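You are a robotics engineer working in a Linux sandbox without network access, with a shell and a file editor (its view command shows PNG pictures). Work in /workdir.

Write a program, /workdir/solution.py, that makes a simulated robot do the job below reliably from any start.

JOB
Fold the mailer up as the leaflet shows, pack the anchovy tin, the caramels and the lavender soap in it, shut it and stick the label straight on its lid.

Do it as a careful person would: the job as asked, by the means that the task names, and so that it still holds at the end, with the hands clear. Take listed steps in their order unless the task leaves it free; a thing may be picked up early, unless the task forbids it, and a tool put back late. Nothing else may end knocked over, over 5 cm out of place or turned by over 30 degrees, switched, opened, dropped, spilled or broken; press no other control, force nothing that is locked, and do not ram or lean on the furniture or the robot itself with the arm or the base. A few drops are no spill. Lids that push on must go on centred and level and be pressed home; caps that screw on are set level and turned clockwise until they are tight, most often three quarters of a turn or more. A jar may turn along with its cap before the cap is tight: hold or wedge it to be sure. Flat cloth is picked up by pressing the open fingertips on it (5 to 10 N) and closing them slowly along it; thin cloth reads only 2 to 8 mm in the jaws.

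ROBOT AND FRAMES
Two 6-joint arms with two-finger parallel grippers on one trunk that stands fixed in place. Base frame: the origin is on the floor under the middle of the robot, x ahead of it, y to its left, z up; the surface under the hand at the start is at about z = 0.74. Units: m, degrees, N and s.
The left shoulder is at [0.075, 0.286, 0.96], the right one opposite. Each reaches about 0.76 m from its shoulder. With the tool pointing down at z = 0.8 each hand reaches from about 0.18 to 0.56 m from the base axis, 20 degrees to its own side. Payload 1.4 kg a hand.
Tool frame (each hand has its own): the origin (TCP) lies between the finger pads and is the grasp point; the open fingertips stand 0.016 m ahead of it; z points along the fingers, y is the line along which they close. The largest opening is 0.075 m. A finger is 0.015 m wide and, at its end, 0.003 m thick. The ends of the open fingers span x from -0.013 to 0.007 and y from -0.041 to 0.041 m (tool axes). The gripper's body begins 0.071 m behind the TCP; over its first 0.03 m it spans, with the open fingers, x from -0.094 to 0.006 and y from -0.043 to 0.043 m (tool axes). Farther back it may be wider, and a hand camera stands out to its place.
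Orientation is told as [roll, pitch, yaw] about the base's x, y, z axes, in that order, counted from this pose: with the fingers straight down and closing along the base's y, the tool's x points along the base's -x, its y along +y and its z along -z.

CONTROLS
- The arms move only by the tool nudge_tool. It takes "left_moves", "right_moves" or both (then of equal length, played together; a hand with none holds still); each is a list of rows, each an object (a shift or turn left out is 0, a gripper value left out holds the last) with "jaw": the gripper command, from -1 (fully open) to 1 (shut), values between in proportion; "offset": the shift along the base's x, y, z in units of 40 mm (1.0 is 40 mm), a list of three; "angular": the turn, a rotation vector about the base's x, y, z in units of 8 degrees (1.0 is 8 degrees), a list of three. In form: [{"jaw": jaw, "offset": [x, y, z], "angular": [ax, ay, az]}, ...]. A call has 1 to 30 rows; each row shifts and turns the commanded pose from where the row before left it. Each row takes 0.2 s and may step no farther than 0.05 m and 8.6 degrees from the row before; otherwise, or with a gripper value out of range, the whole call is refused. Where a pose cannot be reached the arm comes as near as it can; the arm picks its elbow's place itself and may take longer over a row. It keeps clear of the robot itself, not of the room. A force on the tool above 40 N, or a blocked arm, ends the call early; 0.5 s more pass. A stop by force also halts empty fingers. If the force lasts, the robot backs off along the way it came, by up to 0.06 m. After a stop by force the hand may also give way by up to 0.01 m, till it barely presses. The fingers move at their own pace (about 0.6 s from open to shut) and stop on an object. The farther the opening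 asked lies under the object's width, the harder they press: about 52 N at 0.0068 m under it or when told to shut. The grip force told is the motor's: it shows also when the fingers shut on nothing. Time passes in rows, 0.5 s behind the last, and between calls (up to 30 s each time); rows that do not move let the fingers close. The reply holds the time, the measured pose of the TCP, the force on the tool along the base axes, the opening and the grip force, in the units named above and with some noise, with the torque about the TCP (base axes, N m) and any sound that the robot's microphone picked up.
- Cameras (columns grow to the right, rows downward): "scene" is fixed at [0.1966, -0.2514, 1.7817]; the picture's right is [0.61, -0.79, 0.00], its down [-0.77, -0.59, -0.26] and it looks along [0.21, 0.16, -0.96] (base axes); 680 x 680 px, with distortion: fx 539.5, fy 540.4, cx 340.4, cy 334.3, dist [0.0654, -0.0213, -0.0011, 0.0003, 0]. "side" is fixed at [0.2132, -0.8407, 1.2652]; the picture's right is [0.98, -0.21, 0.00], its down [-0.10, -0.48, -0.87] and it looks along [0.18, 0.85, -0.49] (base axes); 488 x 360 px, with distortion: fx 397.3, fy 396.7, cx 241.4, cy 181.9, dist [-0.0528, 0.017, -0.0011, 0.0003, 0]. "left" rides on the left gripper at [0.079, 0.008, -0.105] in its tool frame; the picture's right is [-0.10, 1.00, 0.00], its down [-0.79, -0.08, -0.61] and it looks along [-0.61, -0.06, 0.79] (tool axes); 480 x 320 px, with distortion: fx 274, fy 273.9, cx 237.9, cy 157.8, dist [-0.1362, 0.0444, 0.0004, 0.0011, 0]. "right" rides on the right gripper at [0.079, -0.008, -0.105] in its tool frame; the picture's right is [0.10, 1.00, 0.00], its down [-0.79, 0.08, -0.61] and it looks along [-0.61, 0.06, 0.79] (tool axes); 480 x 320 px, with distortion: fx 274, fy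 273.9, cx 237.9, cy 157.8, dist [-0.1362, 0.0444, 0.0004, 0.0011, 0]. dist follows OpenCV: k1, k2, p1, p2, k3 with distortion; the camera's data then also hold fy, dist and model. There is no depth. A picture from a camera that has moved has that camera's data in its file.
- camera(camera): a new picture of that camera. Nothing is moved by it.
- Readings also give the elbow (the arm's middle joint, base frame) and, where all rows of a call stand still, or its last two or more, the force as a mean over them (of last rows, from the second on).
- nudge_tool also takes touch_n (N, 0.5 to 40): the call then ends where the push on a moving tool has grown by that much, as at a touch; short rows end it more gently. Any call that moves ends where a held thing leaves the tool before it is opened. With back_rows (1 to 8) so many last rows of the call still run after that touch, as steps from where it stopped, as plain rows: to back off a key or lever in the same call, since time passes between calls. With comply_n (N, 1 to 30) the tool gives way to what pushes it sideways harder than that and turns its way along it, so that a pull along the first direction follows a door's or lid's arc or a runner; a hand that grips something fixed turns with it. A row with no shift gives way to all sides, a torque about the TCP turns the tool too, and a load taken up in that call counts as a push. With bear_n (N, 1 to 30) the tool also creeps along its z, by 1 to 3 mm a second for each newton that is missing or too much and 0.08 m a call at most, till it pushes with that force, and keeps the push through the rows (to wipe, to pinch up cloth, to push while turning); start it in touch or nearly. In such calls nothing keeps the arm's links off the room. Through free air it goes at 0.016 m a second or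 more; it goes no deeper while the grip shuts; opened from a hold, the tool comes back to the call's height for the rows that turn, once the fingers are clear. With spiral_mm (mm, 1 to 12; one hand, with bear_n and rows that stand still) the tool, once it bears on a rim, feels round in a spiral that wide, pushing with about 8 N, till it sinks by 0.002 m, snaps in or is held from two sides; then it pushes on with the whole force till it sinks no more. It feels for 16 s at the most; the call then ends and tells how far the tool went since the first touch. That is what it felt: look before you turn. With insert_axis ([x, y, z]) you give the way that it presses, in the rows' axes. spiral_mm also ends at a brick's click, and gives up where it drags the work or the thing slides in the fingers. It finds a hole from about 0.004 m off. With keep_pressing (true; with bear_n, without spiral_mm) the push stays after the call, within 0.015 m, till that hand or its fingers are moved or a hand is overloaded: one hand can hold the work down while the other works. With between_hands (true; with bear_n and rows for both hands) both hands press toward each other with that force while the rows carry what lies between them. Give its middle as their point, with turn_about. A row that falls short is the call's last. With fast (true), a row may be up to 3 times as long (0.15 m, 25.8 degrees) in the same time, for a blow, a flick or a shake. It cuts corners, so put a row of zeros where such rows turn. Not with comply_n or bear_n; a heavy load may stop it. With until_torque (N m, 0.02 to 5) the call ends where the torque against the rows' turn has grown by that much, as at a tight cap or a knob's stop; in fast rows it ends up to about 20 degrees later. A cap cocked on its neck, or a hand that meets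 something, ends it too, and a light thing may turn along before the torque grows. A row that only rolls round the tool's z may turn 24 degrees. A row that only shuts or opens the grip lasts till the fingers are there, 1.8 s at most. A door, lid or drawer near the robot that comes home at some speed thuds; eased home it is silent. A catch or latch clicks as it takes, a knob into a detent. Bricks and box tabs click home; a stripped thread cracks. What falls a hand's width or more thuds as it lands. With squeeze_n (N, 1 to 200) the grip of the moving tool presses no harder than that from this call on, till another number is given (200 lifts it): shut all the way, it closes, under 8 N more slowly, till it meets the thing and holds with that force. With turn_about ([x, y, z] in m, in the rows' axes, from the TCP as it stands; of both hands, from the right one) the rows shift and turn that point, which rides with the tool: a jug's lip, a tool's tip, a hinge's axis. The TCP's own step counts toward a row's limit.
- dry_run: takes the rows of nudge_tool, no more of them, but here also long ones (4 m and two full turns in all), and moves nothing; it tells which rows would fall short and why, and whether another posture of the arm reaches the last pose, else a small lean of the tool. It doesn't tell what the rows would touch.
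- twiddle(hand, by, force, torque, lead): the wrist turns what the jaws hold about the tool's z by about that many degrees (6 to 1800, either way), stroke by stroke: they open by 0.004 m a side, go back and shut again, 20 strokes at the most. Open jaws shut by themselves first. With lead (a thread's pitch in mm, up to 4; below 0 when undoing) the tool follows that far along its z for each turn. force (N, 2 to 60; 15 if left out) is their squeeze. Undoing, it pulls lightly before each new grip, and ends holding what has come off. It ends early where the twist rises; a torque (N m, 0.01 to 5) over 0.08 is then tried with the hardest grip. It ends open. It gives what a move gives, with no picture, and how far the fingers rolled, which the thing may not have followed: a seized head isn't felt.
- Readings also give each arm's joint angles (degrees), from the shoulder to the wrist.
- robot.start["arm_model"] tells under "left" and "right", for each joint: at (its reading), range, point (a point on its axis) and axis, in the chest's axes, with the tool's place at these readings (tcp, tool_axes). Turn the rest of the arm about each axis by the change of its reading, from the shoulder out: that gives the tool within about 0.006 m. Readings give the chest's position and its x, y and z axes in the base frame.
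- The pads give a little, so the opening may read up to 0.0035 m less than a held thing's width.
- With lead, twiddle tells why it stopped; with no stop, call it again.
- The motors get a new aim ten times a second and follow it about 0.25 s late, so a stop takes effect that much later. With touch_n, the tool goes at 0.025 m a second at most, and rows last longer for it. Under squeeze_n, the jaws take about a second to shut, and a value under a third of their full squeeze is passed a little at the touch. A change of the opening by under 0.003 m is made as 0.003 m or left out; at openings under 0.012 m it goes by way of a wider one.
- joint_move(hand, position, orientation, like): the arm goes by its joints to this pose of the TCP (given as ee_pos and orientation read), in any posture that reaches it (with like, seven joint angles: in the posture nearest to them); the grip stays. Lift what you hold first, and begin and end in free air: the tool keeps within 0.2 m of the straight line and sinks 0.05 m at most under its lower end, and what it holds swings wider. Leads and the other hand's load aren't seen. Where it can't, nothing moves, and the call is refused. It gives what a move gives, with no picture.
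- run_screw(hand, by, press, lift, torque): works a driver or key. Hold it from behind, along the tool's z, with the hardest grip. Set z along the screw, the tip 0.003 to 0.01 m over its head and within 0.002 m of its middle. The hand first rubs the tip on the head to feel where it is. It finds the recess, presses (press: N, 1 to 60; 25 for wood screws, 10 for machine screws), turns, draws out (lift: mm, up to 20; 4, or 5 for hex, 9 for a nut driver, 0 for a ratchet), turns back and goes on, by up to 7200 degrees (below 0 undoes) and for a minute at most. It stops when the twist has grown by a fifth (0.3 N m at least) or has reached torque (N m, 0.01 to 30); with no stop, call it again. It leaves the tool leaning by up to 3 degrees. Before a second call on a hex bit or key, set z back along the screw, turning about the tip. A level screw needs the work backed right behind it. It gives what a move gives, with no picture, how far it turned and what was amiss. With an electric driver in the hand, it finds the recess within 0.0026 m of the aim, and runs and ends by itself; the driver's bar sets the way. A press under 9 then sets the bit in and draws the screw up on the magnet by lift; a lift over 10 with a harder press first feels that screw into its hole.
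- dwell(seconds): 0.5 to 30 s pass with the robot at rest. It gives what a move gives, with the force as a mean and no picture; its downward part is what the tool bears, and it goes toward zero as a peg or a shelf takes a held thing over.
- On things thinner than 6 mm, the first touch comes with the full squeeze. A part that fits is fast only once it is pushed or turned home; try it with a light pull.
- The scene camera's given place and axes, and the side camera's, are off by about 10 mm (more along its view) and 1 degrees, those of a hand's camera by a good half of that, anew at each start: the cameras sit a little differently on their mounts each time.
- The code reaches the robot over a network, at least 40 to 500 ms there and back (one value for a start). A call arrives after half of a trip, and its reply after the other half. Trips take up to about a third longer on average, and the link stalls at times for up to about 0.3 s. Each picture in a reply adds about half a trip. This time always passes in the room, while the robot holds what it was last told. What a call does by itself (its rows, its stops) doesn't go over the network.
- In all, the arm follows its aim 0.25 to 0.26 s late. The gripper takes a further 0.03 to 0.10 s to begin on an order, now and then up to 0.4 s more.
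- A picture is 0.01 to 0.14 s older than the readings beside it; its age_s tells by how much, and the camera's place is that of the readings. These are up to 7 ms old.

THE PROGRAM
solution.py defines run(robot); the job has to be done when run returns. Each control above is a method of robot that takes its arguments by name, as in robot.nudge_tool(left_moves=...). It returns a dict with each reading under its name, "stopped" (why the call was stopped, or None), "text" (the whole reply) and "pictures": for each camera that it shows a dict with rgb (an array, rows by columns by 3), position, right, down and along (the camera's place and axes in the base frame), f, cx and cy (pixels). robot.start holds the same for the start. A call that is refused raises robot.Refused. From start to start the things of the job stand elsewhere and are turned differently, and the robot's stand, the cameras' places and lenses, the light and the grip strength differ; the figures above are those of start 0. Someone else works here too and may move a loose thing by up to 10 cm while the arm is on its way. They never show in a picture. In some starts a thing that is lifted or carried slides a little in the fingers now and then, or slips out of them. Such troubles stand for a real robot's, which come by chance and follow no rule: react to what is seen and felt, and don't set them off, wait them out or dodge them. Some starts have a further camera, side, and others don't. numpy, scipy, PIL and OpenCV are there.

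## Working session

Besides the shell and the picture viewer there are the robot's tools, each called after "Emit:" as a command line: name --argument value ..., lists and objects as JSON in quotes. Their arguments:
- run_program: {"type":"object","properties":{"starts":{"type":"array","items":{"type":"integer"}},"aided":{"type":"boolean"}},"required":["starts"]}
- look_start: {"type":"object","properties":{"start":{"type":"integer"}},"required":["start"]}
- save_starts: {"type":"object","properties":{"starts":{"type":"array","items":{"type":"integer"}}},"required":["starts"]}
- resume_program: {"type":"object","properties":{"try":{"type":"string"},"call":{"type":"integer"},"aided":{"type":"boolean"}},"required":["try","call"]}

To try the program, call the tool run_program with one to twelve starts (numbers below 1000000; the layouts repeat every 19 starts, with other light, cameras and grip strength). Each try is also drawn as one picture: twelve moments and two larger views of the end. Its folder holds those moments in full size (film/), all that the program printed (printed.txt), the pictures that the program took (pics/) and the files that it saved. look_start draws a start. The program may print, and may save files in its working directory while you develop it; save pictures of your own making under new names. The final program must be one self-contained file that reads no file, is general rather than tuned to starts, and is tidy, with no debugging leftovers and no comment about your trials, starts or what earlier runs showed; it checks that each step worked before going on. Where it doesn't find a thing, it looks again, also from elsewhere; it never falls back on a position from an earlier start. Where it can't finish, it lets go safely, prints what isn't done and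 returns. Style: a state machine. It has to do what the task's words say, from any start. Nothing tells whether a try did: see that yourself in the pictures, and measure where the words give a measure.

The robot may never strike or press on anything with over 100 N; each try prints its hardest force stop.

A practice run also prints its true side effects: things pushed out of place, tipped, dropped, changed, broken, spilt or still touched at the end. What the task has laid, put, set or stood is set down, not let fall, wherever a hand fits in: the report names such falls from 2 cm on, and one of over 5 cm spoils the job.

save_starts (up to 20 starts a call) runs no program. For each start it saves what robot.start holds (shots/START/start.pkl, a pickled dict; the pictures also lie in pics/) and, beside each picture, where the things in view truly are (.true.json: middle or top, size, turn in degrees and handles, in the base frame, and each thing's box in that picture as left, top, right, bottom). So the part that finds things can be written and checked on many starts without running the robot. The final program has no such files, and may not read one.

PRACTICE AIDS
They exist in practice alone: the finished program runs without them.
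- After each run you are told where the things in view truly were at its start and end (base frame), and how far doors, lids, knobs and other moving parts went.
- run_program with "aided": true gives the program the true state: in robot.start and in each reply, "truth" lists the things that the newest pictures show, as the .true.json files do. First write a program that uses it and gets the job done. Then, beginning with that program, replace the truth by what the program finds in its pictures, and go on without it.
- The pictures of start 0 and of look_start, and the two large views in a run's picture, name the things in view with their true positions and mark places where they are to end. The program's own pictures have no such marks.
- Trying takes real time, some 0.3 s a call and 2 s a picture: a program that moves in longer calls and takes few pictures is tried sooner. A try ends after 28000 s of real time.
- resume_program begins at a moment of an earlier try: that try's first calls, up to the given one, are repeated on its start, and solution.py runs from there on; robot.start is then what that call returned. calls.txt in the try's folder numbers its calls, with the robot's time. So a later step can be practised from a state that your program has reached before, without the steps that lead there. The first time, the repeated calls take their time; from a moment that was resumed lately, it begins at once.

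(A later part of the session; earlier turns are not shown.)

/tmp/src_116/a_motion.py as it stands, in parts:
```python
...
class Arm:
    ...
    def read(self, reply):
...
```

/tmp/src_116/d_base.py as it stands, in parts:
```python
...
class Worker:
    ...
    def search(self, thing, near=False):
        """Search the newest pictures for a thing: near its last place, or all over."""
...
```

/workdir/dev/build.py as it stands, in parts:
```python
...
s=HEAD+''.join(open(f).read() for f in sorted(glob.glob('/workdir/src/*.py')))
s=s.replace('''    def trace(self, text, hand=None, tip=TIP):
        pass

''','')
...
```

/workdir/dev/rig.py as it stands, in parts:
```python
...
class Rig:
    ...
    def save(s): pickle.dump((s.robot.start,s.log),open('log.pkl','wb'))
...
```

```bash
cd /workdir; grep -l "tipped" runs/*/trace.txt 2>/dev/null | sort -t/ -k2 -n | tail -60 | while read f; do python3 - "$f" <<'E'
import sys,re
f=sys.argv[1];L=open(f).read().splitlines()
for i,l in enumerate(L):
    if 'tipped' in l:
        prev=[x for x in L[:i] if 'SEE mailer' in x][-1]
        edge=[x for x in L[max(0,i-45):i] if '] edge' in x]
        nxt=[x for x in L[i:i+40] if 'SEE mailer' in x][:2]
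        F=re.findall(r' F=[^ ]*',' '.join(nxt))
        pr=L[i+1] if 'pressed' in L[i+1] else L[i+2]
        g=lambda s:re.sub(r'\s+',' ',s[s.index(']')+1:])
        print(f[5:-10],re.search(r'mailer\s+(\S+ \S+ y\S+)',prev).group(1) if re.search(r'mailer\s+(\S+ \S+ y\S+)',prev) else '', '|',g(edge[-1]).split('miss')[0] if edge else '-','|',g(pr),F)
E
done | tail -70
```

```text
098_start14 388 77 y-18.1 |  edge l [-116.4 33.7 0.3]  |  pressed l [-113.3 31.1 6.1] miss [ 1.7 -0.6 2.5] felt [3.1 0.2 2.4] [' F=44(43)']
098_start15 400 19 y0.3 |  edge r [-117.4 -38.8 1. ]  |  pressed r [-110.8 -33.4 9.3] miss [-0.8 2.8 -0.7] felt [3.8 0.8 0.1] [' F=42(41)']
098_start16 396 88 y13.3 |  edge r [-116. -41.1 1.4]  |  pressed r [-114.8 -35. 5.8] miss [3.2 4.5 2.7] felt [3.4 0.2 1.8] [' F=4']
098_start16 395 86 y14.9 | - |  pressed r [-113.1 -35.5 6.6] miss [1.5 5. 2. ] felt [2.8 0. 2.7] [' F=44(43)']
098_start17 381 -50 y36.3 |  edge r [-117.5 -36.3 0.7]  |  pressed r [-114. -30. 6.4] miss [ 2.4 -0.6 2.2] felt [ 3. -0.2 3.2] [' F=44(44)']
098_start18 381 72 y7.8 |  edge r [-116.6 -40.7 0.5]  |  pressed r [-107. -31.5 6.5] miss [-4.6 1. 2.1] felt [ 1.3 -1. 3.5] [' F=39(39)']
098_start3 374 48 y45.3 |  edge r [-127.5 -35.5 -0.5]  |  pressed r [-111.9 -29.9 5.9] miss [ 0.3 -0.7 2.7] felt [ 2.7 -0.3 2. ] [' F=45(45)']
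098_start6 441 98 y11.6 |  edge r [-116.2 -40.6 -0.2]  |  pressed r [-113.2 -32.7 5.2] miss [1.6 2.2 3.4] felt [ 2.6 -0.5 2.9] [' F=46(46)']
098_start7 366 97 y28.0 |  edge r [-117. -35.2 0. ]  |  pressed r [-115.6 -32.3 3.1] miss [4. 1.8 5.5] felt [ 2. -0.8 4.7] [' F=48(48)']
099_start19 381 81 y-0.8 |  edge l [-115.6 42.8 -0.3]  |  pressed l [-110.9 30.1 6.4] miss [-0.7 0.4 2.2] felt [2.8 0.3 2.7] [' F=41(41)']
099_start20 340 178 y35.2 |  edge r [-116.8 -36.7 0.5]  |  pressed r [-112.3 -31.8 7.2] miss [0.7 1.2 1.3] felt [4. 0.4 0.4] [' F=42(41)']
099_start20 340 174 y36.0 | - |  pressed r [-81.7 -24.4 27.6] miss [-29.9 -6.1 -19. ] felt [ 2.1 0.5 -1.7] [' F=19(19)']
099_start20 345 176 y34.4 | - |  pressed r [-99. -27.8 15.5] miss [-12.6 -2.7 -7. ] felt [ 3. 0.3 -0.4] [' F=34(33)']
099_start21 377 53 y0.3 |  edge l [-118.5 42.2 0.9]  |  pressed l [-115. 36.7 4.6] miss [ 3.4 -6.2 3.9] felt [2.1 0.9 4.8] [' F=43(43)']
099_start23 344 206 y36.2 |  edge r [-115.8 -38.9 0.2]  |  pressed r [-114.6 -32.4 6.2] miss [3. 1.9 2.4] felt [4. 0.3 1. ] [' F=39', ' F=0']
099_start23 345 205 y36.4 | - |  pressed r [-112.3 -34. 7.5] miss [0.7 3.5 1.1] felt [3.9 0.7 0.4] [' F=39(0)', ' F=0(0)']
099_start23 347 207 y36.4 | - |  pressed r [-113.9 -31.1 5.7] miss [2.3 0.5 2.9] felt [ 3. -0.3 2. ] [' F=39(0)', ' F=0(0)']
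099_start23 349 207 y36.9 | - |  pressed r [-114.3 -32.3 6. ] miss [2.7 1.7 2.6] felt [ 3.3 -0. 1.5] [' F=39(0)', ' F=0(0)']
099_start24 364 -38 y-27.6 |  edge l [-117.5 35.9 -0.5]  |  pressed l [-115.9 33.2 6.5] miss [ 4.3 -2.6 2.1] felt [ 4.1 -0.4 0.8] [' F=50(50)']
099_start25 441 99 y11.9 |  edge r [-116.5 -37.5 -0.7]  |  pressed r [-112.8 -34.7 5.3] miss [1.2 4.1 3.3] felt [3.1 0.2 2.4] [' F=47(47)']
099_start27 386 12 y-0.6 |  edge l [-117.9 39. 1.3]  |  pressed l [-105.4 30.8 6.7] miss [-6.2 -0.2 1.9] felt [-0.4 2. 7.9] [' F=38(38)']
099_start30 378 89 y0.7 |  edge r [-117.8 -39.7 0.6]  |  pressed r [-112.3 -31.6 7.1] miss [0.7 1.1 1.5] felt [ 3.3 -0.3 1.6] [' F=43(43)']
099_start32 381 39 y16.5 |  edge r [-116.4 -34.2 0.7]  |  pressed r [-115.4 -32.9 4.5] miss [3.8 2.3 4. ] felt [ 3.3 -0.2 2.7] [' F=44(44)']
099_start33 390 76 y-18.0 |  edge l [-116.8 34.5 1. ]  |  pressed l [-112.6 29.7 7.3] miss [1. 0.9 1.2] felt [3.3 0.3 2.1] [' F=47(46)']
099_start34 403 19 y0.2 |  edge r [-118.3 -39.9 0.8]  |  pressed r [-113.1 -35.1 5.6] miss [1.5 4.6 3. ] felt [ 3. -0.1 2.8] [' F=42(41)']
099_start36 378 -49 y36.6 |  edge r [-116.9 -35.6 0.1]  |  pressed r [-87.2 -34.2 20.9] miss [-24.4 3.7 -12.3] felt [ 3.7 0.5 -6.1] [' F=42(1)', ' F=1(1)']
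099_start36 383 -48 y37.7 | - |  pressed r [-112.9 -28.9 6.6] miss [ 1.3 -1.6 2. ] felt [ 2.3 -0.6 4.8] [' F=43(43)']
103_start19 380 81 y-0.3 |  edge l [-115.9 42.4 -0.9]  |  pressed l [-112.8 34.1 8.3] miss [ 1.2 -3.6 0.3] felt [ 4.3 -1.1 -1. ] [' F=11']
103_start19 388 78 y-2.8 | - |  pressed r [-107.8 -32.9 9.8] miss [-3.8 2.3 -1.2] felt [ 2.4 -0.3 2.3] [' F=41(41)']
103_start23 345 208 y35.6 |  edge r [-116.1 -43.6 0.2]  |  pressed r [-108.8 -40. 4.8] miss [-2.8 9.4 3.8] felt [1.4 0.7 3.3] [' F=39(38)']
103_start24 362 -13 y27.9 |  edge r [-116.8 -32.2 1. ]  |  pressed r [-112.2 -29.8 6.5] miss [ 0.6 -0.7 2.1] felt [ 3.2 -0.2 3.4] [' F=44(43)']
103_start33 391 77 y-18.6 |  edge l [-117.7 34. 1.7]  |  pressed l [-114.7 31. 5.4] miss [ 3.1 -0.5 3.2] felt [3. 0.3 3.2] [' F=43(43)']
103_start38 386 79 y0.3 |  edge l [-116.4 39.8 0.5]  |  pressed l [-113.1 33.8 4.4] miss [ 1.5 -3.2 4.1] felt [1.1 1.4 7.1] [' F=43(43)']
103_start39 353 173 y-25.3 |  edge l [-117.4 36.5 1.4]  |  pressed l [-115.2 27.1 6.6] miss [3.6 3.4 2. ] felt [2.6 0.9 4.5] [' F=37(36)']
103_start42 347 206 y37.2 |  edge r [-118.9 -42.3 0.6]  |  pressed r [-110.8 -38.9 3.8] miss [-0.8 8.4 4.8] felt [1.6 0.5 3.4] [' F=40(40)']
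103_start45 368 99 y27.8 |  edge r [-117.1 -34.9 0.7]  |  pressed r [-116.9 -33.8 4.4] miss [5.3 3.3 4.2] felt [3.6 0.1 1.9] [' F=45(45)']
103_start48 386 131 y12.1 |  edge r [-116.9 -37.3 0.5]  |  pressed r [-112.8 -34.2 5.4] miss [1.2 3.7 3.2] felt [ 3. -0.1 3.1] [' F=42(41)']
103_start56 380 92 y-0.2 |  edge l [-115.3 39.2 1.4]  |  pressed l [-111.6 35.5 5. ] miss [-0. -4.9 3.5] felt [0.3 1.3 8.8] [' F=42(41)']
103_start64 365 99 y27.4 |  edge r [-117.2 -36.3 0.5]  |  pressed r [-112.8 -31.4 7.1] miss [1.2 0.8 1.5] felt [4. 0.3 0.7] [' F=48(47)']
103_start76 382 81 y-0.0 |  edge l [-117.4 41.2 1. ]  |  pressed l [-113.6 34.3 6.1] miss [ 2. -3.7 2.5] felt [ 3. -0. 2.5] [' F=42(41)']
104_start190 387 81 y-0.1 |  edge l [-116.1 37. 0.6]  |  pressed l [-115.2 36.2 5.2] miss [ 3.6 -5.6 3.4] felt [2.4 0.3 4.7] [' F=44(44)']
104_start191 355 159 y43.6 |  edge r [-116.3 -35.8 1. ]  |  pressed r [-115.2 -32.3 6.2] miss [3.6 1.8 2.4] felt [4.1 0.3 0.6] [' F=44(44)']
104_start193 366 51 y42.8 |  edge r [-117.6 -37.3 0.6]  |  pressed r [-114.9 -30.4 6.1] miss [ 3.3 -0.2 2.4] felt [ 3.5 -0. 0.4] [' F=44(43)']
104_start194 367 177 y44.2 |  edge r [-115.5 -36.6 0. ]  |  pressed r [-114.8 -33.7 4.6] miss [3.2 3.2 3.9] felt [3. 0.3 2.1] [' F=46(46)']
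104_start195 380 -2 y0.6 |  edge r [-117.5 -37.5 1.1]  |  pressed r [-112.9 -31.5 5.6] miss [1.3 1. 3. ] felt [ 3.2 -0.2 2.4] [' F=42(41)']
104_start196 447 99 y12.0 |  edge r [-114.1 -36.7 0.7]  |  pressed r [-113.2 -31.4 6.4] miss [1.6 0.8 2.2] felt [3.8 0.2 0.9] [' F=44(44)']
104_start197 365 98 y28.3 |  edge r [-117.6 -35.3 1.5]  |  pressed r [-117. -33.2 4.4] miss [5.4 2.6 4.2] felt [ 3.4 -0. 2.1] [' F=45(45)']
104_start200 399 141 y8.1 |  edge r [-116.6 -36.6 -0.5]  |  pressed r [-113.2 -32.8 5.6] miss [1.6 2.2 3. ] felt [ 3.3 -0.1 1.8] [' F=44(44)']
104_start203 380 51 y16.2 |  edge r [-117.5 -36.2 0.5]  |  pressed r [-116. -34. 3.4] miss [4.4 3.5 5.1] felt [ 2.8 -0.5 4. ] [' F=43(43)']
104_start204 388 78 y-17.9 |  edge l [-117.8 36. 0.9]  |  pressed l [-114.5 30.2 4.7] miss [2.9 0.4 3.8] felt [2.5 0.5 5. ] [' F=47(46)']
104_start207 382 -50 y36.6 |  edge r [-118.1 -35.8 2.4]  |  pressed r [-115.6 -28.8 5.4] miss [ 4. -1.8 3.2] felt [ 3.4 -0.4 1.4] [' F=44(43)']
104_start208 382 69 y8.3 |  edge r [-115. -41.1 0.2]  |  pressed r [-112.4 -35. 4.2] miss [0.8 4.5 4.4] felt [ 2.1 -0.7 4.2] [' F=39(38)']
105_start209 391 74 y-0.3 |  edge l [-115.5 39.2 0.4]  |  pressed l [-110.4 31.5 6.8] miss [-1.2 -1. 1.8] felt [1.3 1.2 6.5] [' F=7']
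105_start209 397 71 y-1.0 | - |  pressed r [-107.7 -32. 8.6] miss [-3.9 1.4 -0. ] felt [ 2.6 -0.1 2.4] [' F=41(41)']
105_start210 356 164 y-26.0 |  edge l [-116.2 37.9 0.5]  |  pressed l [-94. 35.8 15.2] miss [-17.6 -5.2 -6.6] felt [ 1.7 -0.5 -1.2] []
105_start210 359 163 y-27.2 | - |  pressed l [-113.1 28.7 7.5] miss [1.5 1.9 1.1] felt [2.6 0.5 3.7] [' F=11']
105_start210 340 170 y39.2 | - |  pressed r [-110.9 -33.1 4.4] miss [-0.7 2.5 4.2] felt [ 2.2 -0.1 3.4] [' F=41(40)']
105_start212 373 39 y45.6 |  edge r [-118.6 -36.8 0.9]  |  pressed r [-116.5 -30.3 4.3] miss [ 4.9 -0.2 4.3] felt [ 3.1 -0.1 2.3] [' F=49(49)']
105_start213 360 177 y44.3 |  edge r [-116.5 -39.4 0.2]  |  pressed r [-117.6 -36.1 4.4] miss [6. 5.5 4.2] felt [3.4 0.7 1.7] [' F=48(48)']
105_start214 375 -3 y-0.3 |  edge r [-117.6 -34.5 0.8]  |  pressed r [-113. -30.6 5. ] miss [1.4 0.1 3.6] felt [ 3. -0.6 3.1] [' F=44(43)']
105_start215 436 97 y8.0 |  edge r [-115.7 -38.9 0.1]  |  pressed r [-114. -32.8 5.3] miss [2.4 2.3 3.2] felt [ 3.2 -0.2 1.8] [' F=43(43)']
105_start216 365 109 y31.7 |  edge r [-117.5 -34.7 0.3]  |  pressed r [-114.8 -33.6 3.6] miss [3.2 3.1 5. ] felt [ 2.6 -0.2 3.6] [' F=48(47)']
105_start219 362 169 y43.7 |  edge r [-116.3 -35.3 0.7]  |  pressed r [-115.7 -31.3 3.7] miss [4.1 0.7 4.8] felt [ 2.7 -0.2 3. ] [' F=45(44)']
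105_start222 380 59 y8.6 |  edge r [-116.7 -38.6 0.8]  |  pressed r [-113. -34.4 5. ] miss [1.4 3.9 3.6] felt [ 2.9 -0.2 3.2] [' F=45(44)']
105_start223 386 80 y-17.6 |  edge l [-117.6 34.3 0.5]  |  pressed l [-115.7 31.3 5.1] miss [ 4.1 -0.8 3.5] felt [3.3 0.1 3.3] [' F=44(44)']
117_start321 379 -51 y36.4 |  edge r [-117. -35.4 -0.4]  |  pressed r [-115.7 -30.3 5.3] miss [ 4.1 -0.3 3.3] felt [ 3.1 -0. 1.7] [' F=37(8)', ' F=8(8)']
117_start321 381 -52 y37.4 | - |  pressed r [-112.2 -29.3 7.7] miss [ 0.6 -1.2 0.9] felt [ 3.7 -0.1 -0.6] [' F=45(46)']
117_start324 357 162 y-25.9 |  edge l [-116.7 38.2 1.9]  |  pressed l [-115.4 28.3 5.9] miss [3.8 2.2 2.7] felt [ 3.9 0.1 -1. ] [' F=40(38)', ' F=45(38)']
117_start327 371 177 y44.2 |  edge r [-111.8 -37.1 1.9]  |  pressed r [-113.2 -33. 8.4] miss [1.6 2.4 0.2] felt [3.7 0.5 0.6] [' F=43(0)', ' F=-0(0)']
117_start327 373 171 y45.9 | - |  pressed r [-86.5 -27.8 23.1] miss [-25.1 -2.8 -14.5] felt [ 0.9 -0.4 0.2] [' F=43(1)', ' F=1(1)']
```

```bash
cd /workdir; ls runs/117_start324/pics | awk -F_ '$1>175 && $1<275' | grep png | tr '\n' ' '; sed -n '/\[11[6-9]\]\|\[12[0-3]\]/p' runs/117_start321/trace.txt | cut -c1-140; grep -n "rooms\|station\|\] to " runs/117_start324/trace.txt | head; grep "rooms\|station\|\] to " runs/117_start327/trace.txt | head;  sed -n '/\[20[5-9]\]\|\[21[0-3]\]/p' runs/117_start324/trace.txt | cut -c1-140
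```

```text
200_scene.png 201_side.png 202_left.png 251_scene.png 252_side.png 253_left.png 254_right.png 255_scene.png 256_side.png 257_left.png 258_right.png 261_right.png 262_scene.png 273_scene.png 274_side.png   [116] swing 36 force 8.0 r [-110.6  -31.    21. ] miss [6.7 0.4 3. ] felt [7.  0.3 4.4]
  [117] swing 40 force 8.0 r [-109.3  -31.1   23.8] miss [8.  0.5 3.6] felt [7.1 0.4 4. ]
  [119] swing 48 force 2.5 r [-89.2 -34.2  36.5] miss [-6.6  3.6 -3.1] felt [ 3.3  0.7 -2.8]
  [120] swing 55 force 1.8 r [-69.4 -36.2  48.8] miss [-20.2   5.6 -10.2] felt [ 0.6  0.8 -2.9]
  [121] swing 62 force 0.0 r [-78.6 -32.8  44.9] miss [-4.4  2.3 -2. ] felt [-0.1  0.4 -1.8]
  [122] swing 70 force 0.0 r [-73.4 -32.6  48.1] miss [-3.3  2.1 -2.2] felt [ 0.   0.4 -2.3]
  [123] held r [-74.  -32.3  47.9] miss [-2.7  1.8 -2. ] felt [ 0.4  0.4 -2.3]
50:  [54] rooms [-62.5 -68.5]
51:  [54] station for 1 steps
52:  [54] to [355. 160.] -24 in 7
112:  [146] rooms [-55.6   8.2]
180:  [229] rooms [-85.8 -12.6]
181:  [229] station for 2 steps
182:  [229] to [365. 160.] 48 in 19
392:  [538] rooms [ -20.4 -397.3]
  [82] rooms [-59.2 -57.3]
  [82] station for 1 steps
  [82] to [370. 180.] 44 in 23
  [232] rooms [   3.8 -795.1]
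  [322] rooms [   7.7 -812.5]
  [322] station for 1 steps
  [205] swing 40 force 4.8 l [-104.9   32.4   25.5] miss [ 3.6 -1.8  1.9] felt [ 5.5 -0.8 -1.1]
  [207] swing 48 force 2.5 l [-103.5   32.2   29.1] miss [ 7.7 -1.7  4.3] felt [ 3.4 -0.8 -0. ]
  [208] swing 48 force 3.4 l [-102.2   32.2   30.5] miss [ 6.4 -1.7  2.9] felt [ 4.2 -0.7 -0. ]
  [209] swing 48 force 4.0 l [-100.9   32.4   31.7] miss [ 5.  -1.8  1.7] felt [ 5.1 -0.8 -0.7]
  [210] swing 55 force 4.5 l [-96.8  32.3  36.7] miss [ 7.2 -1.8  1.9] felt [ 5.9 -1.  -2.5]
  [211] swing 55 force 5.0 l [-95.9  32.6  37.6] miss [ 6.3 -2.   0.9] felt [ 6.5 -1.  -2.5]
  [212] swing 62 force 5.0 l [-76.8  35.   48.9] miss [-6.2 -4.5 -6. ] felt [ 6.7 -1.1 -5.5]
  [213] swing 70 force 4.2 l [-71.6  34.6  51.5] miss [-5.1 -4.  -5.6] felt [ 6.5 -1.3 -9. ]
```

```bash
cd /workdir; python3 - <<'E'
from PIL import Image
d='runs/117_start324/pics/'
ims=[Image.open(d+n).convert('RGB') for n in ('251_scene.png','252_side.png','254_right.png','253_left.png')]
W=Image.new('RGB',(1500,1000))
W.paste(ims[0].crop((130,100,630,600)).resize((750,750)),(0,0))
W.paste(ims[1].resize((732,540)),(755,0))
W.paste(ims[2].resize((690,460)),(755,540))
W.save('/tmp/v.png')
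E
```

```text
(no output)
```

View /tmp/v.png

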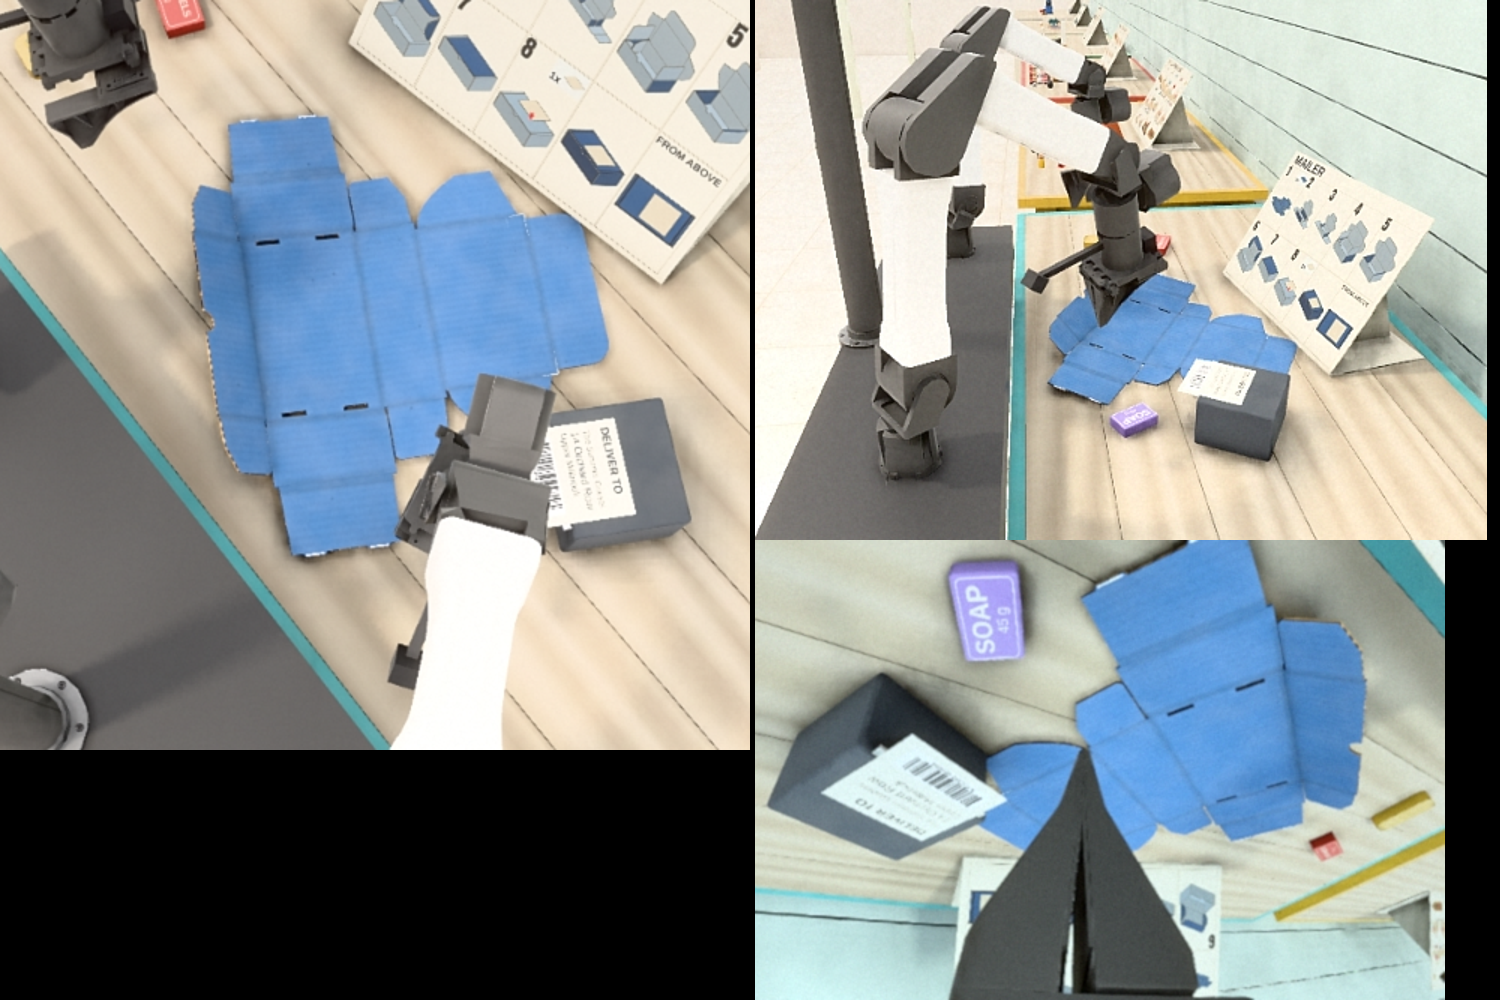

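```bash
cd /workdir; for r in 099_start23 098_start16 103_start19 105_start209 105_start210 099_start20; do echo "## $r"; grep -A17 -m2 "tipped" runs/$r/trace.txt | grep "tipped\|pressed\|swing\|held" | cut -c1-110 | sed 's/  */ /g' | head -26; done | head -150
```

```text
## 099_start23
 [364] tipped r [-116. -30.4 1.6] miss [3.1 1.5 2.2] felt [ 0.5 0.2 -0. ]
 [365] pressed r [-114.6 -32.4 6.2] miss [3. 1.9 2.4] felt [4. 0.3 1. ]
 [366] swing 24 force 2.5 r [-115.1 -33.2 7.2] miss [5. 2.6 5.5] felt [ 3.7 -0. 2.4]
 [367] swing 24 force 3.6 r [-115. -33.4 7.7] miss [4.9 2.8 4.9] felt [4.4 0.2 3. ]
 [368] swing 24 force 4.5 r [-114.8 -33.5 8.1] miss [4.7 2.9 4.5] felt [4.9 0.2 3.7]
 [369] swing 28 force 5.4 r [-114.9 -33.5 8.6] miss [6.6 3. 7.9] felt [ 4.2 -0.3 6. ]
 [370] swing 28 force 6.9 r [-114.8 -33.9 9.9] miss [6.5 3.3 6.7] felt [5.8 0.2 6.2]
 [371] swing 28 force 8.0 r [-114.6 -33.9 10.3] miss [6.3 3.3 6.3] felt [6.4 0.2 7. ]
 [372] swing 32 force 8.0 r [-114.7 -33.4 12.1] miss [8.5 2.9 8.2] felt [6.4 0. 7.2]
 !! stopped in row 3 (right hand): the arm was blocked (hand on something outside); the commanded pose is now
 [416] tipped r [-113.8 -32. 2.4] miss [1. 3.2 1.5] felt [-0.2 0.2 0.3]
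 [417] pressed r [-112.3 -34. 7.5] miss [0.7 3.5 1.1] felt [3.9 0.7 0.4]
 [418] swing 24 force 2.5 r [-112.9 -33.9 8.1] miss [2.8 3.4 4.6] felt [3.5 0.2 2. ]
 [419] swing 28 force 3.3 r [-113. -34.5 9.8] miss [4.7 3.9 6.8] felt [3.6 0.2 3.2]
 [420] swing 28 force 4.5 r [-113. -34.6 10.7] miss [4.7 4.1 5.9] felt [4.7 0.4 3.7]
 [421] swing 28 force 5.6 r [-113. -34.8 11. ] miss [4.7 4.3 5.5] felt [5.5 0.6 4.3]
 [422] swing 32 force 6.7 r [-113. -34.7 13.2] miss [6.8 4.1 7.1] felt [6. 0.5 5.3]
 [423] swing 32 force 8.0 r [-87.5 -25.8 35.5] miss [-18.7 -4.7 -15.2] felt [6.1 0.5 2.9]
 [424] swing 36 force 4.6 r [-82. -22.7 42.4] miss [-21.9 -7.8 -18.5] felt [ 3.8 0.1 -0.3]
 [425] swing 40 force 0.4 r [-88.6 -25.8 39.1] miss [-12.7 -4.7 -11.7] felt [ 1.1 0.1 -2.8]
 [427] swing 48 force 2.5 r [-74. -24.2 52.1] miss [-21.8 -6.3 -18.7] felt [ 1.7 0.2 -1.7]
 [428] swing 55 force 0.0 r [-85.4 -28.5 41.6] miss [-4.2 -2.1 -3. ] felt [ 0.1 0.1 -0.7]
 [429] swing 62 force 0.0 r [-78.6 -27.4 46.5] miss [-4.4 -3.1 -3.7] felt [-0.5 -0.3 -0.3]
 [430] swing 70 force 0.0 r [-71.3 -28.1 49.8] miss [-5.4 -2.4 -3.9] felt [-0.2 -0. -0.6]
 [431] held r [-72.6 -28.7 49.2] miss [-4. -1.8 -3.3] felt [ 0.2 0.1 -0.7]
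## 098_start16
 [190] tipped r [-116.9 -32.1 2.2] miss [4.1 3.2 1.7] felt [ 1.1 0.9 -1.4]
 [191] pressed r [-114.8 -35. 5.8] miss [3.2 4.5 2.7] felt [3.4 0.2 1.8]
 [192] swing 24 force 2.5 r [-114.9 -34.3 7.6] miss [4.9 3.7 5.1] felt [ 3.5 -0.2 2.2]
 [193] swing 24 force 3.5 r [-114.6 -34.5 8.8] miss [4.6 4. 3.8] felt [4.4 0.2 2.2]
 [194] swing 28 force 4.3 r [-114.5 -33.8 11.5] miss [6.3 3.3 5.1] felt [ 4.6 -0. 2.4]
 [195] swing 28 force 5.4 r [-113.9 -34. 12.3] miss [5.7 3.4 4.2] felt [5.5 0.3 2.8]
 [196] swing 28 force 6.4 r [-113.6 -34. 12.8] miss [5.3 3.5 3.8] felt [6.1 0.5 3.5]
 !! stopped in row 3 (right hand): the arm was blocked (hand on something outside); the commanded pose is now
 [239] tipped r [-116.7 -32.4 2.5] miss [3.9 3.5 1.4] felt [ 0.6 0.4 -0.3]
 [240] pressed r [-113.1 -35.5 6.6] miss [1.5 5. 2. ] felt [2.8 0. 2.7]
 [241] swing 24 force 2.5 r [-113. -35. 8.8] miss [2.9 4.5 3.8] felt [ 2.8 -0.3 3.1]
 [242] swing 28 force 3.2 r [-112.7 -34.4 11.1] miss [4.5 3.9 5.4] felt [ 3. -0.5 3.3]
 [243] swing 28 force 4.2 r [-112.6 -34.4 12.4] miss [4.3 3.9 4.1] felt [4.4 0.2 2.9]
 [244] swing 32 force 5.1 r [-111.6 -34.6 14.5] miss [5.4 4.1 5.8] felt [ 4.2 -0.2 4.1]
 [245] swing 32 force 6.2 r [-110.9 -34.6 16.9] miss [4.7 4. 3.5] felt [5.5 0.3 3.6]
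 [246] swing 36 force 7.1 r [-109.8 -34.8 19.7] miss [5.9 4.2 4.2] felt [5.8 0.1 4.6]
 [247] swing 36 force 8.0 r [-109.1 -34.5 20.7] miss [5.2 4. 3.2] felt [6.8 0.4 4.8]
 [248] swing 40 force 8.0 r [-108.1 -34.8 23. ] miss [6.8 4.3 4.4] felt [6.9 0.4 4.7]
 [250] swing 48 force 2.5 r [-107.5 -34.6 26.1] miss [11.6 4. 7.3] felt [ 3.1 -0.1 1.4]
 [251] swing 48 force 3.8 r [-106.4 -34.7 27.5] miss [10.6 4.2 5.9] felt [4.5 0.3 1.8]
 [252] swing 48 force 5.0 r [-105.9 -34.9 27.9] miss [10.1 4.4 5.5] felt [5.4 0.4 2.5]
 [253] swing 55 force 5.0 r [-103. -35. 32.1] miss [13.3 4.4 6.5] felt [5.4 0.1 2.8]
 [254] swing 62 force 5.0 r [-94.2 -34.1 40.6] miss [11.3 3.6 2.3] felt [ 6.4 0.7 -0.1]
 [255] swing 70 force 5.0 r [-68.6 -31.5 51.8] miss [-8.1 1. -6. ] felt [3.8 0.5 0.3]
 [256] held r [-67.1 -31.6 52.3] miss [-9.6 1. -6.5] felt [3.6 0.5 0.7]
## 103_start19
 [238] tipped l [-115.7 33.2 2.4] miss [ 2.8 -4.3 1.5] felt [ 0.2 -0.5 -0. ]
 [239] pressed l [-112.8 34.1 8.3] miss [ 1.2 -3.6 0.3] felt [ 4.3 -1.1 -1. ]
 [240] swing 24 force 2.5 l [-112. 34.7 9.3] miss [ 1.9 -4.1 3.3] felt [2.8 0.1 3.7]
 [241] swing 28 force 3.1 l [-111.3 34.6 12.7] miss [ 3. -4.1 3.8] felt [2.3 0.8 6.2]
 [242] swing 32 force 3.8 l [-110.3 34.5 16.4] miss [ 4.1 -3.9 3.9] felt [3. 0.6 5.5]
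 [243] swing 36 force 4.6 l [-109.1 34.4 20.2] miss [ 5.2 -3.8 3.7] felt [4.3 0. 4.1]
 [244] swing 36 force 5.5 l [-108.7 34.5 21.2] miss [ 4.9 -3.9 2.7] felt [ 5.4 -0.4 3.4]
 [245] swing 40 force 6.3 l [-107.2 34.4 25.1] miss [ 5.9 -3.8 2.3] felt [ 6.5 -0.8 2.6]
 [247] swing 48 force 2.5 l [-107. 34.6 26.5] miss [11.2 -4.1 6.9] felt [2. 1.2 4.7]
 [248] swing 48 force 3.8 l [-105.7 34.4 27.6] miss [ 9.9 -3.9 5.8] felt [3.5 0.6 4.5]
 [249] swing 48 force 4.9 l [-105.3 34.9 28.2] miss [ 9.5 -4.4 5.2] felt [4.9 0.1 4.2]
 [250] swing 55 force 5.0 l [-51. 9.8 66.1] miss [-38.7 20.8 -27.5] felt [ 1.1 0.5 -0. ]
 [251] swing 62 force 0.3 l [-76.1 28.3 45.7] miss [-6.8 2.2 -2.8] felt [-1.4 0.6 1.5]
 [252] swing 70 force 0.0 l [-71. 27.8 48.8] miss [-5.7 2.7 -3. ] felt [-0.6 0.2 -0.2]
 [253] held l [-71.8 28.5 48. ] miss [-4.9 2. -2.1] felt [-0.6 0.2 0.2]
 [296] tipped r [-112.3 -33.2 3.9] miss [-0.6 4.3 -0.1] felt [-0.3 0. 1.5]
 [297] pressed r [-107.8 -32.9 9.8] miss [-3.8 2.3 -1.2] felt [ 2.4 -0.3 2.3]
 [298] swing 24 force 2.5 r [-107.9 -32.3 10.8] miss [-2.1 1.8 1.8] felt [ 3. -0.2 2.1]
 [299] swing 28 force 2.6 r [-107.5 -32.2 11.8] miss [-0.8 1.6 4.7] felt [ 2.9 -0.3 2. ]
 [300] swing 32 force 3.2 r [-106.8 -32.2 14. ] miss [0.6 1.6 6.3] felt [ 3.3 -0.1 2.2]
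 [301] swing 36 force 4.0 r [-105.8 -32.2 15.7] miss [2. 1.6 8.3] felt [ 3.4 -0.6 3.3]
 [302] swing 36 force 5.2 r [-103.7 -32. 19.7] miss [-0.2 1.4 4.3] felt [ 4.2 -0.1 3.4]
 [303] swing 40 force 5.7 r [-101.8 -32. 22.7] miss [0.5 1.5 4.7] felt [4.9 0.4 2.9]
 [305] swing 48 force 2.5 r [-102.2 -32.2 23.3] miss [ 6.4 1.7 10.1] felt [ 2.4 -1. 3.8]
 [306] swing 48 force 3.7 r [-101.2 -32. 24.8] miss [5.4 1.5 8.6] felt [ 3.5 -0.5 4.1]
 [307] swing 48 force 4.6 r [-99.8 -32. 26.4] miss [4. 1.5 7. ] felt [ 4.2 -0.3 4.3]
## 105_start209
 [221] tipped l [-117.4 32.4 1.1] miss [ 4.5 -3.5 2.8] felt [ 0.2 -0.1 -1.5]
 [222] pressed l [-110.4 31.5 6.8] miss [-1.2 -1. 1.8] felt [1.3 1.2 6.5]
 [223] swing 24 force 2.5 l [-110.1 31.8 8.8] miss [-0. -1.3 3.8] felt [0.5 2.1 9. ]
 [224] swing 28 force 3.0 l [-109.5 31.8 11.6] miss [ 1.3 -1.3 4.9] felt [0.8 2.1 8.6]
 [225] swing 32 force 3.8 l [-108.8 31.6 14.7] miss [ 2.6 -1.1 5.7] felt [2. 1.5 7.5]
 [226] swing 32 force 4.7 l [-108.5 31.7 16.1] miss [ 2.3 -1.1 4.2] felt [2.8 1.2 7.6]
 [227] swing 36 force 5.4 l [-107.6 31.7 18.9] miss [ 3.7 -1.1 5.1] felt [3.3 1.3 8.2]
 [228] swing 36 force 6.3 l [-107. 31.7 21. ] miss [ 3.1 -1.1 3. ] felt [5.1 0.4 5.9]
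 [229] swing 40 force 7.0 l [-105.9 31.9 23.9] miss [ 4.6 -1.4 3.6] felt [5.4 0.6 6.1]
 [231] swing 48 force 2.5 l [-76.1 17.8 45.8] miss [-19.7 12.7 -12.5] felt [0.3 0.9 0.5]
 [232] swing 55 force 0.2 l [-81.5 24.8 43.2] miss [-8.2 5.8 -4.6] felt [-0.7 0.4 -0.8]
 [233] swing 62 force 0.0 l [-74.9 25.7 46.9] miss [-8. 4.8 -4.1] felt [-1. 0.4 -0.1]
 [234] swing 70 force 0.0 l [-68.1 27. 49.3] miss [-8.6 3.5 -3.4] felt [-1.8 0.7 1.4]
 [235] held l [-68.6 26.9 49.3] miss [-8.1 3.6 -3.5] felt [-1.5 0.7 1.3]
 [278] tipped r [-112.6 -31.8 2.4] miss [-0.2 2.9 1.4] felt [-0.4 -0.1 1.2]
 [279] pressed r [-107.7 -32. 8.6] miss [-3.9 1.4 -0. ] felt [ 2.6 -0.1 2.4]
 [280] swing 24 force 2.5 r [-108.1 -31.5 8.7] miss [-2. 0.9 3.9] felt [ 2.5 -0.8 3.4]
 [281] swing 28 force 2.9 r [-107.7 -31.3 10.4] miss [-0.5 0.7 6.2] felt [ 2.8 -0.7 3.5]
 [282] swing 32 force 3.7 r [-106.7 -31.3 12.9] miss [0.5 0.8 7.4] felt [ 2.9 -1. 5. ]
 [283] swing 32 force 4.7 r [-106. -31.1 14.9] miss [-0.2 0.5 5.4] felt [ 3.7 -0.6 4.9]
 [284] swing 36 force 5.4 r [-105.2 -31.2 16.8] miss [1.4 0.6 7.1] felt [ 3.7 -1.1 5.8]
 [285] swing 36 force 6.3 r [-104. -31.1 18.9] miss [0.1 0.6 5. ] felt [ 4.5 -0.7 5.8]
 [286] swing 40 force 7.0 r [-101.9 -31. 23.9] miss [0.6 0.4 3.5] felt [ 5.5 -0. 4.6]
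 [288] swing 48 force 2.5 r [-102.3 -31.2 24.7] miss [6.5 0.7 8.6] felt [ 2.3 -1.2 4.3]
 [289] swing 48 force 3.6 r [-101.6 -30.9 25.6] miss [5.8 0.3 7.8] felt [ 3.3 -0.8 4.4]
 [290] swing 48 force 4.5 r [-100.4 -30.9 27. ] miss [4.6 0.4 6.4] felt [ 4. -0.7 4.7]
## 105_start210
 [191] tipped l [-116.4 26.9 4.8] miss [ 3.5 2. -0.9] felt [ 1.8 -0.3 -4.6]
 [192] pressed l [-94. 35.8 15.2] miss [-17.6 -5.2 -6.6] felt [ 1.7 -0.5 -1.2]
 [193] swing 24 force 2.5 l [-70.2 44.8 29.4] miss [-39.9 -14.2 -16.8] felt [ 2.8 -1.1 -5.8]
 [194] swing 28 force 0.0 l [-82.8 40. 26.2] miss [-25.5 -9.4 -9.7] felt [ 2.5 -1. -8.4]
 [195] swing 32 force 0.0 l [-85.6 39.6 27.5] miss [-20.6 -9.1 -7.1] felt [ 1.9 -1.2 -7.7]
 [196] swing 36 force 0.0 l [-87.6 37.8 28.2] miss [-16.2 -7.2 -4.3] felt [ 0.9 -0.9 -5. ]
 [197] swing 40 force 0.0 l [-88.2 37.1 31.4] miss [-13.1 -6.5 -4. ] felt [ 1.5 -1.1 -6.8]
 [199] swing 48 force 2.5 l [-67.9 40.8 45.1] miss [-27.9 -10.3 -11.7] felt [ 1.8 -1.1 -4.9]
 [200] swing 55 force 0.0 l [-82.6 35.5 42.3] miss [-7. -5. -3.8] felt [ 2.3 -1.3 -9.4]
 [201] swing 62 force 0.0 l [-75.9 34.7 46.2] miss [-7. -4.1 -3.3] felt [ 0.9 -0.8 -4.9]
 [202] swing 70 force 0.0 l [-68.5 33.8 49.5] miss [-8.2 -3.3 -3.7] felt [ 0.3 -0.5 -3.2]
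 [203] held l [-69.5 33.6 49.5] miss [-7.1 -3.1 -3.6] felt [ 0.6 -0.5 -3.4]
 [247] tipped l [-117.3 26.1 2.1] miss [4.4 2.8 1.8] felt [-0. 0.5 1.5]
 [248] pressed l [-113.1 28.7 7.5] miss [1.5 1.9 1.1] felt [2.6 0.5 3.7]
 [249] swing 24 force 2.5 l [-112.9 28.5 9.7] miss [2.8 2.1 2.9] felt [2.5 0.7 6.1]
 [250] swing 28 force 3.1 l [-112.1 28.5 13.7] miss [3.8 2.1 2.9] felt [2.5 0.7 7.3]
 [251] swing 32 force 3.7 l [-111. 28.7 16.6] miss [4.8 1.9 3.7] felt [2.6 0.5 7.3]
 [252] swing 36 force 4.6 l [-109.6 28.6 20.1] miss [5.8 1.9 3.9] felt [3.9 0.3 5.5]
 [253] swing 36 force 5.5 l [-108.3 29. 22.1] miss [4.4 1.6 1.8] felt [4.5 0.4 6.9]
 [254] swing 40 force 6.2 l [-102.8 31.3 26.7] miss [ 1.5 -0.8 0.7] felt [ 4.9 -0.2 5.1]
 [256] swing 48 force 2.5 l [-103.8 30.7 28.6] miss [ 7.9 -0.2 4.7] felt [ 2. -0.3 4.3]
 [257] swing 48 force 3.4 l [-103.3 30.6 29.4] miss [ 7.5 -0. 4. ] felt [ 3. -0.2 4.6]
 [258] swing 48 force 4.2 l [-102.8 30.7 29.7] miss [ 7. -0.1 3.7] felt [ 3.6 -0.2 5.3]
 [259] swing 55 force 5.0 l [-47.6 43.5 58.3] miss [-42.1 -12.9 -19.7] felt [-0.4 -0.6 3.6]
 [260] swing 62 force 0.4 l [-75.6 31.6 43. ] miss [-7.4 -1.1 -0.1] felt [-1.4 0.2 2.1]
 [261] swing 70 force 0.0 l [-70.9 29.9 46.6] miss [-5.8 0.6 -0.7] felt [-1.5 0.6 3.5]
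## 099_start20
 [220] tipped r [-116.3 -28.6 1.8] miss [ 3.5 -0.3 2.1] felt [ 0.2 -0.1 0.3]
 [221] pressed r [-112.3 -31.8 7.2] miss [0.7 1.2 1.3] felt [4. 0.4 0.4]
 [222] swing 24 force 2.5 r [-111.9 -31.7 7.6] miss [1.8 1.1 5. ] felt [ 2.8 -0.3 3.2]
 [223] swing 28 force 3.3 r [-111.9 -31.1 9.4] miss [3.6 0.6 7.1] felt [ 2.9 -0.5 4.5]
 [224] swing 28 force 4.5 r [-111.6 -31.2 10.7] miss [3.3 0.7 5.8] felt [ 3.9 -0.3 4.9]
 [225] swing 28 force 5.5 r [-111.1 -31.3 11.2] miss [2.8 0.7 5.3] felt [ 4.5 -0.2 5.5]
 [226] swing 32 force 6.4 r [-110.1 -30.9 14.2] miss [3.9 0.4 6.1] felt [ 5. -0.3 6.3]
 [227] swing 32 force 7.5 r [-109.5 -30.8 15.9] miss [3.3 0.2 4.4] felt [ 5.9 -0.1 6.3]
 [228] swing 36 force 8.0 r [-107.4 -30.6 20.1] miss [3.5 0. 3.9] felt [ 6.1 -0.2 6.6]
 [229] swing 40 force 8.0 r [-106. -30.9 23.4] miss [4.7 0.3 4.1] felt [ 6. -0.3 6.4]
 [231] swing 48 force 2.5 r [-102.5 -30.7 29.4] miss [6.7 0.1 4. ] felt [ 2.6 -0.3 2. ]
 [232] swing 48 force 3.3 r [-100.5 -30.6 31.8] miss [4.6 0.1 1.6] felt [4. 0.2 1. ]
 [233] swing 55 force 3.7 r [-93.2 -30.6 38.9] miss [ 3.5 0.1 -0.3] felt [4.3 0.4 0.8]
 [234] swing 62 force 4.0 r [-76.5 -29.9 48.9] miss [-6.5 -0.7 -6. ] felt [3.5 0.3 0.4]
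 [235] swing 70 force 3.1 r [-74. -30.1 49.6] miss [-2.7 -0.4 -3.7] felt [ 3.2 0.3 -0.1]
 [236] held r [-73.4 -29.9 49.9] miss [-3.3 -0.6 -4. ] felt [ 3.6 0.5 -0.6]
```

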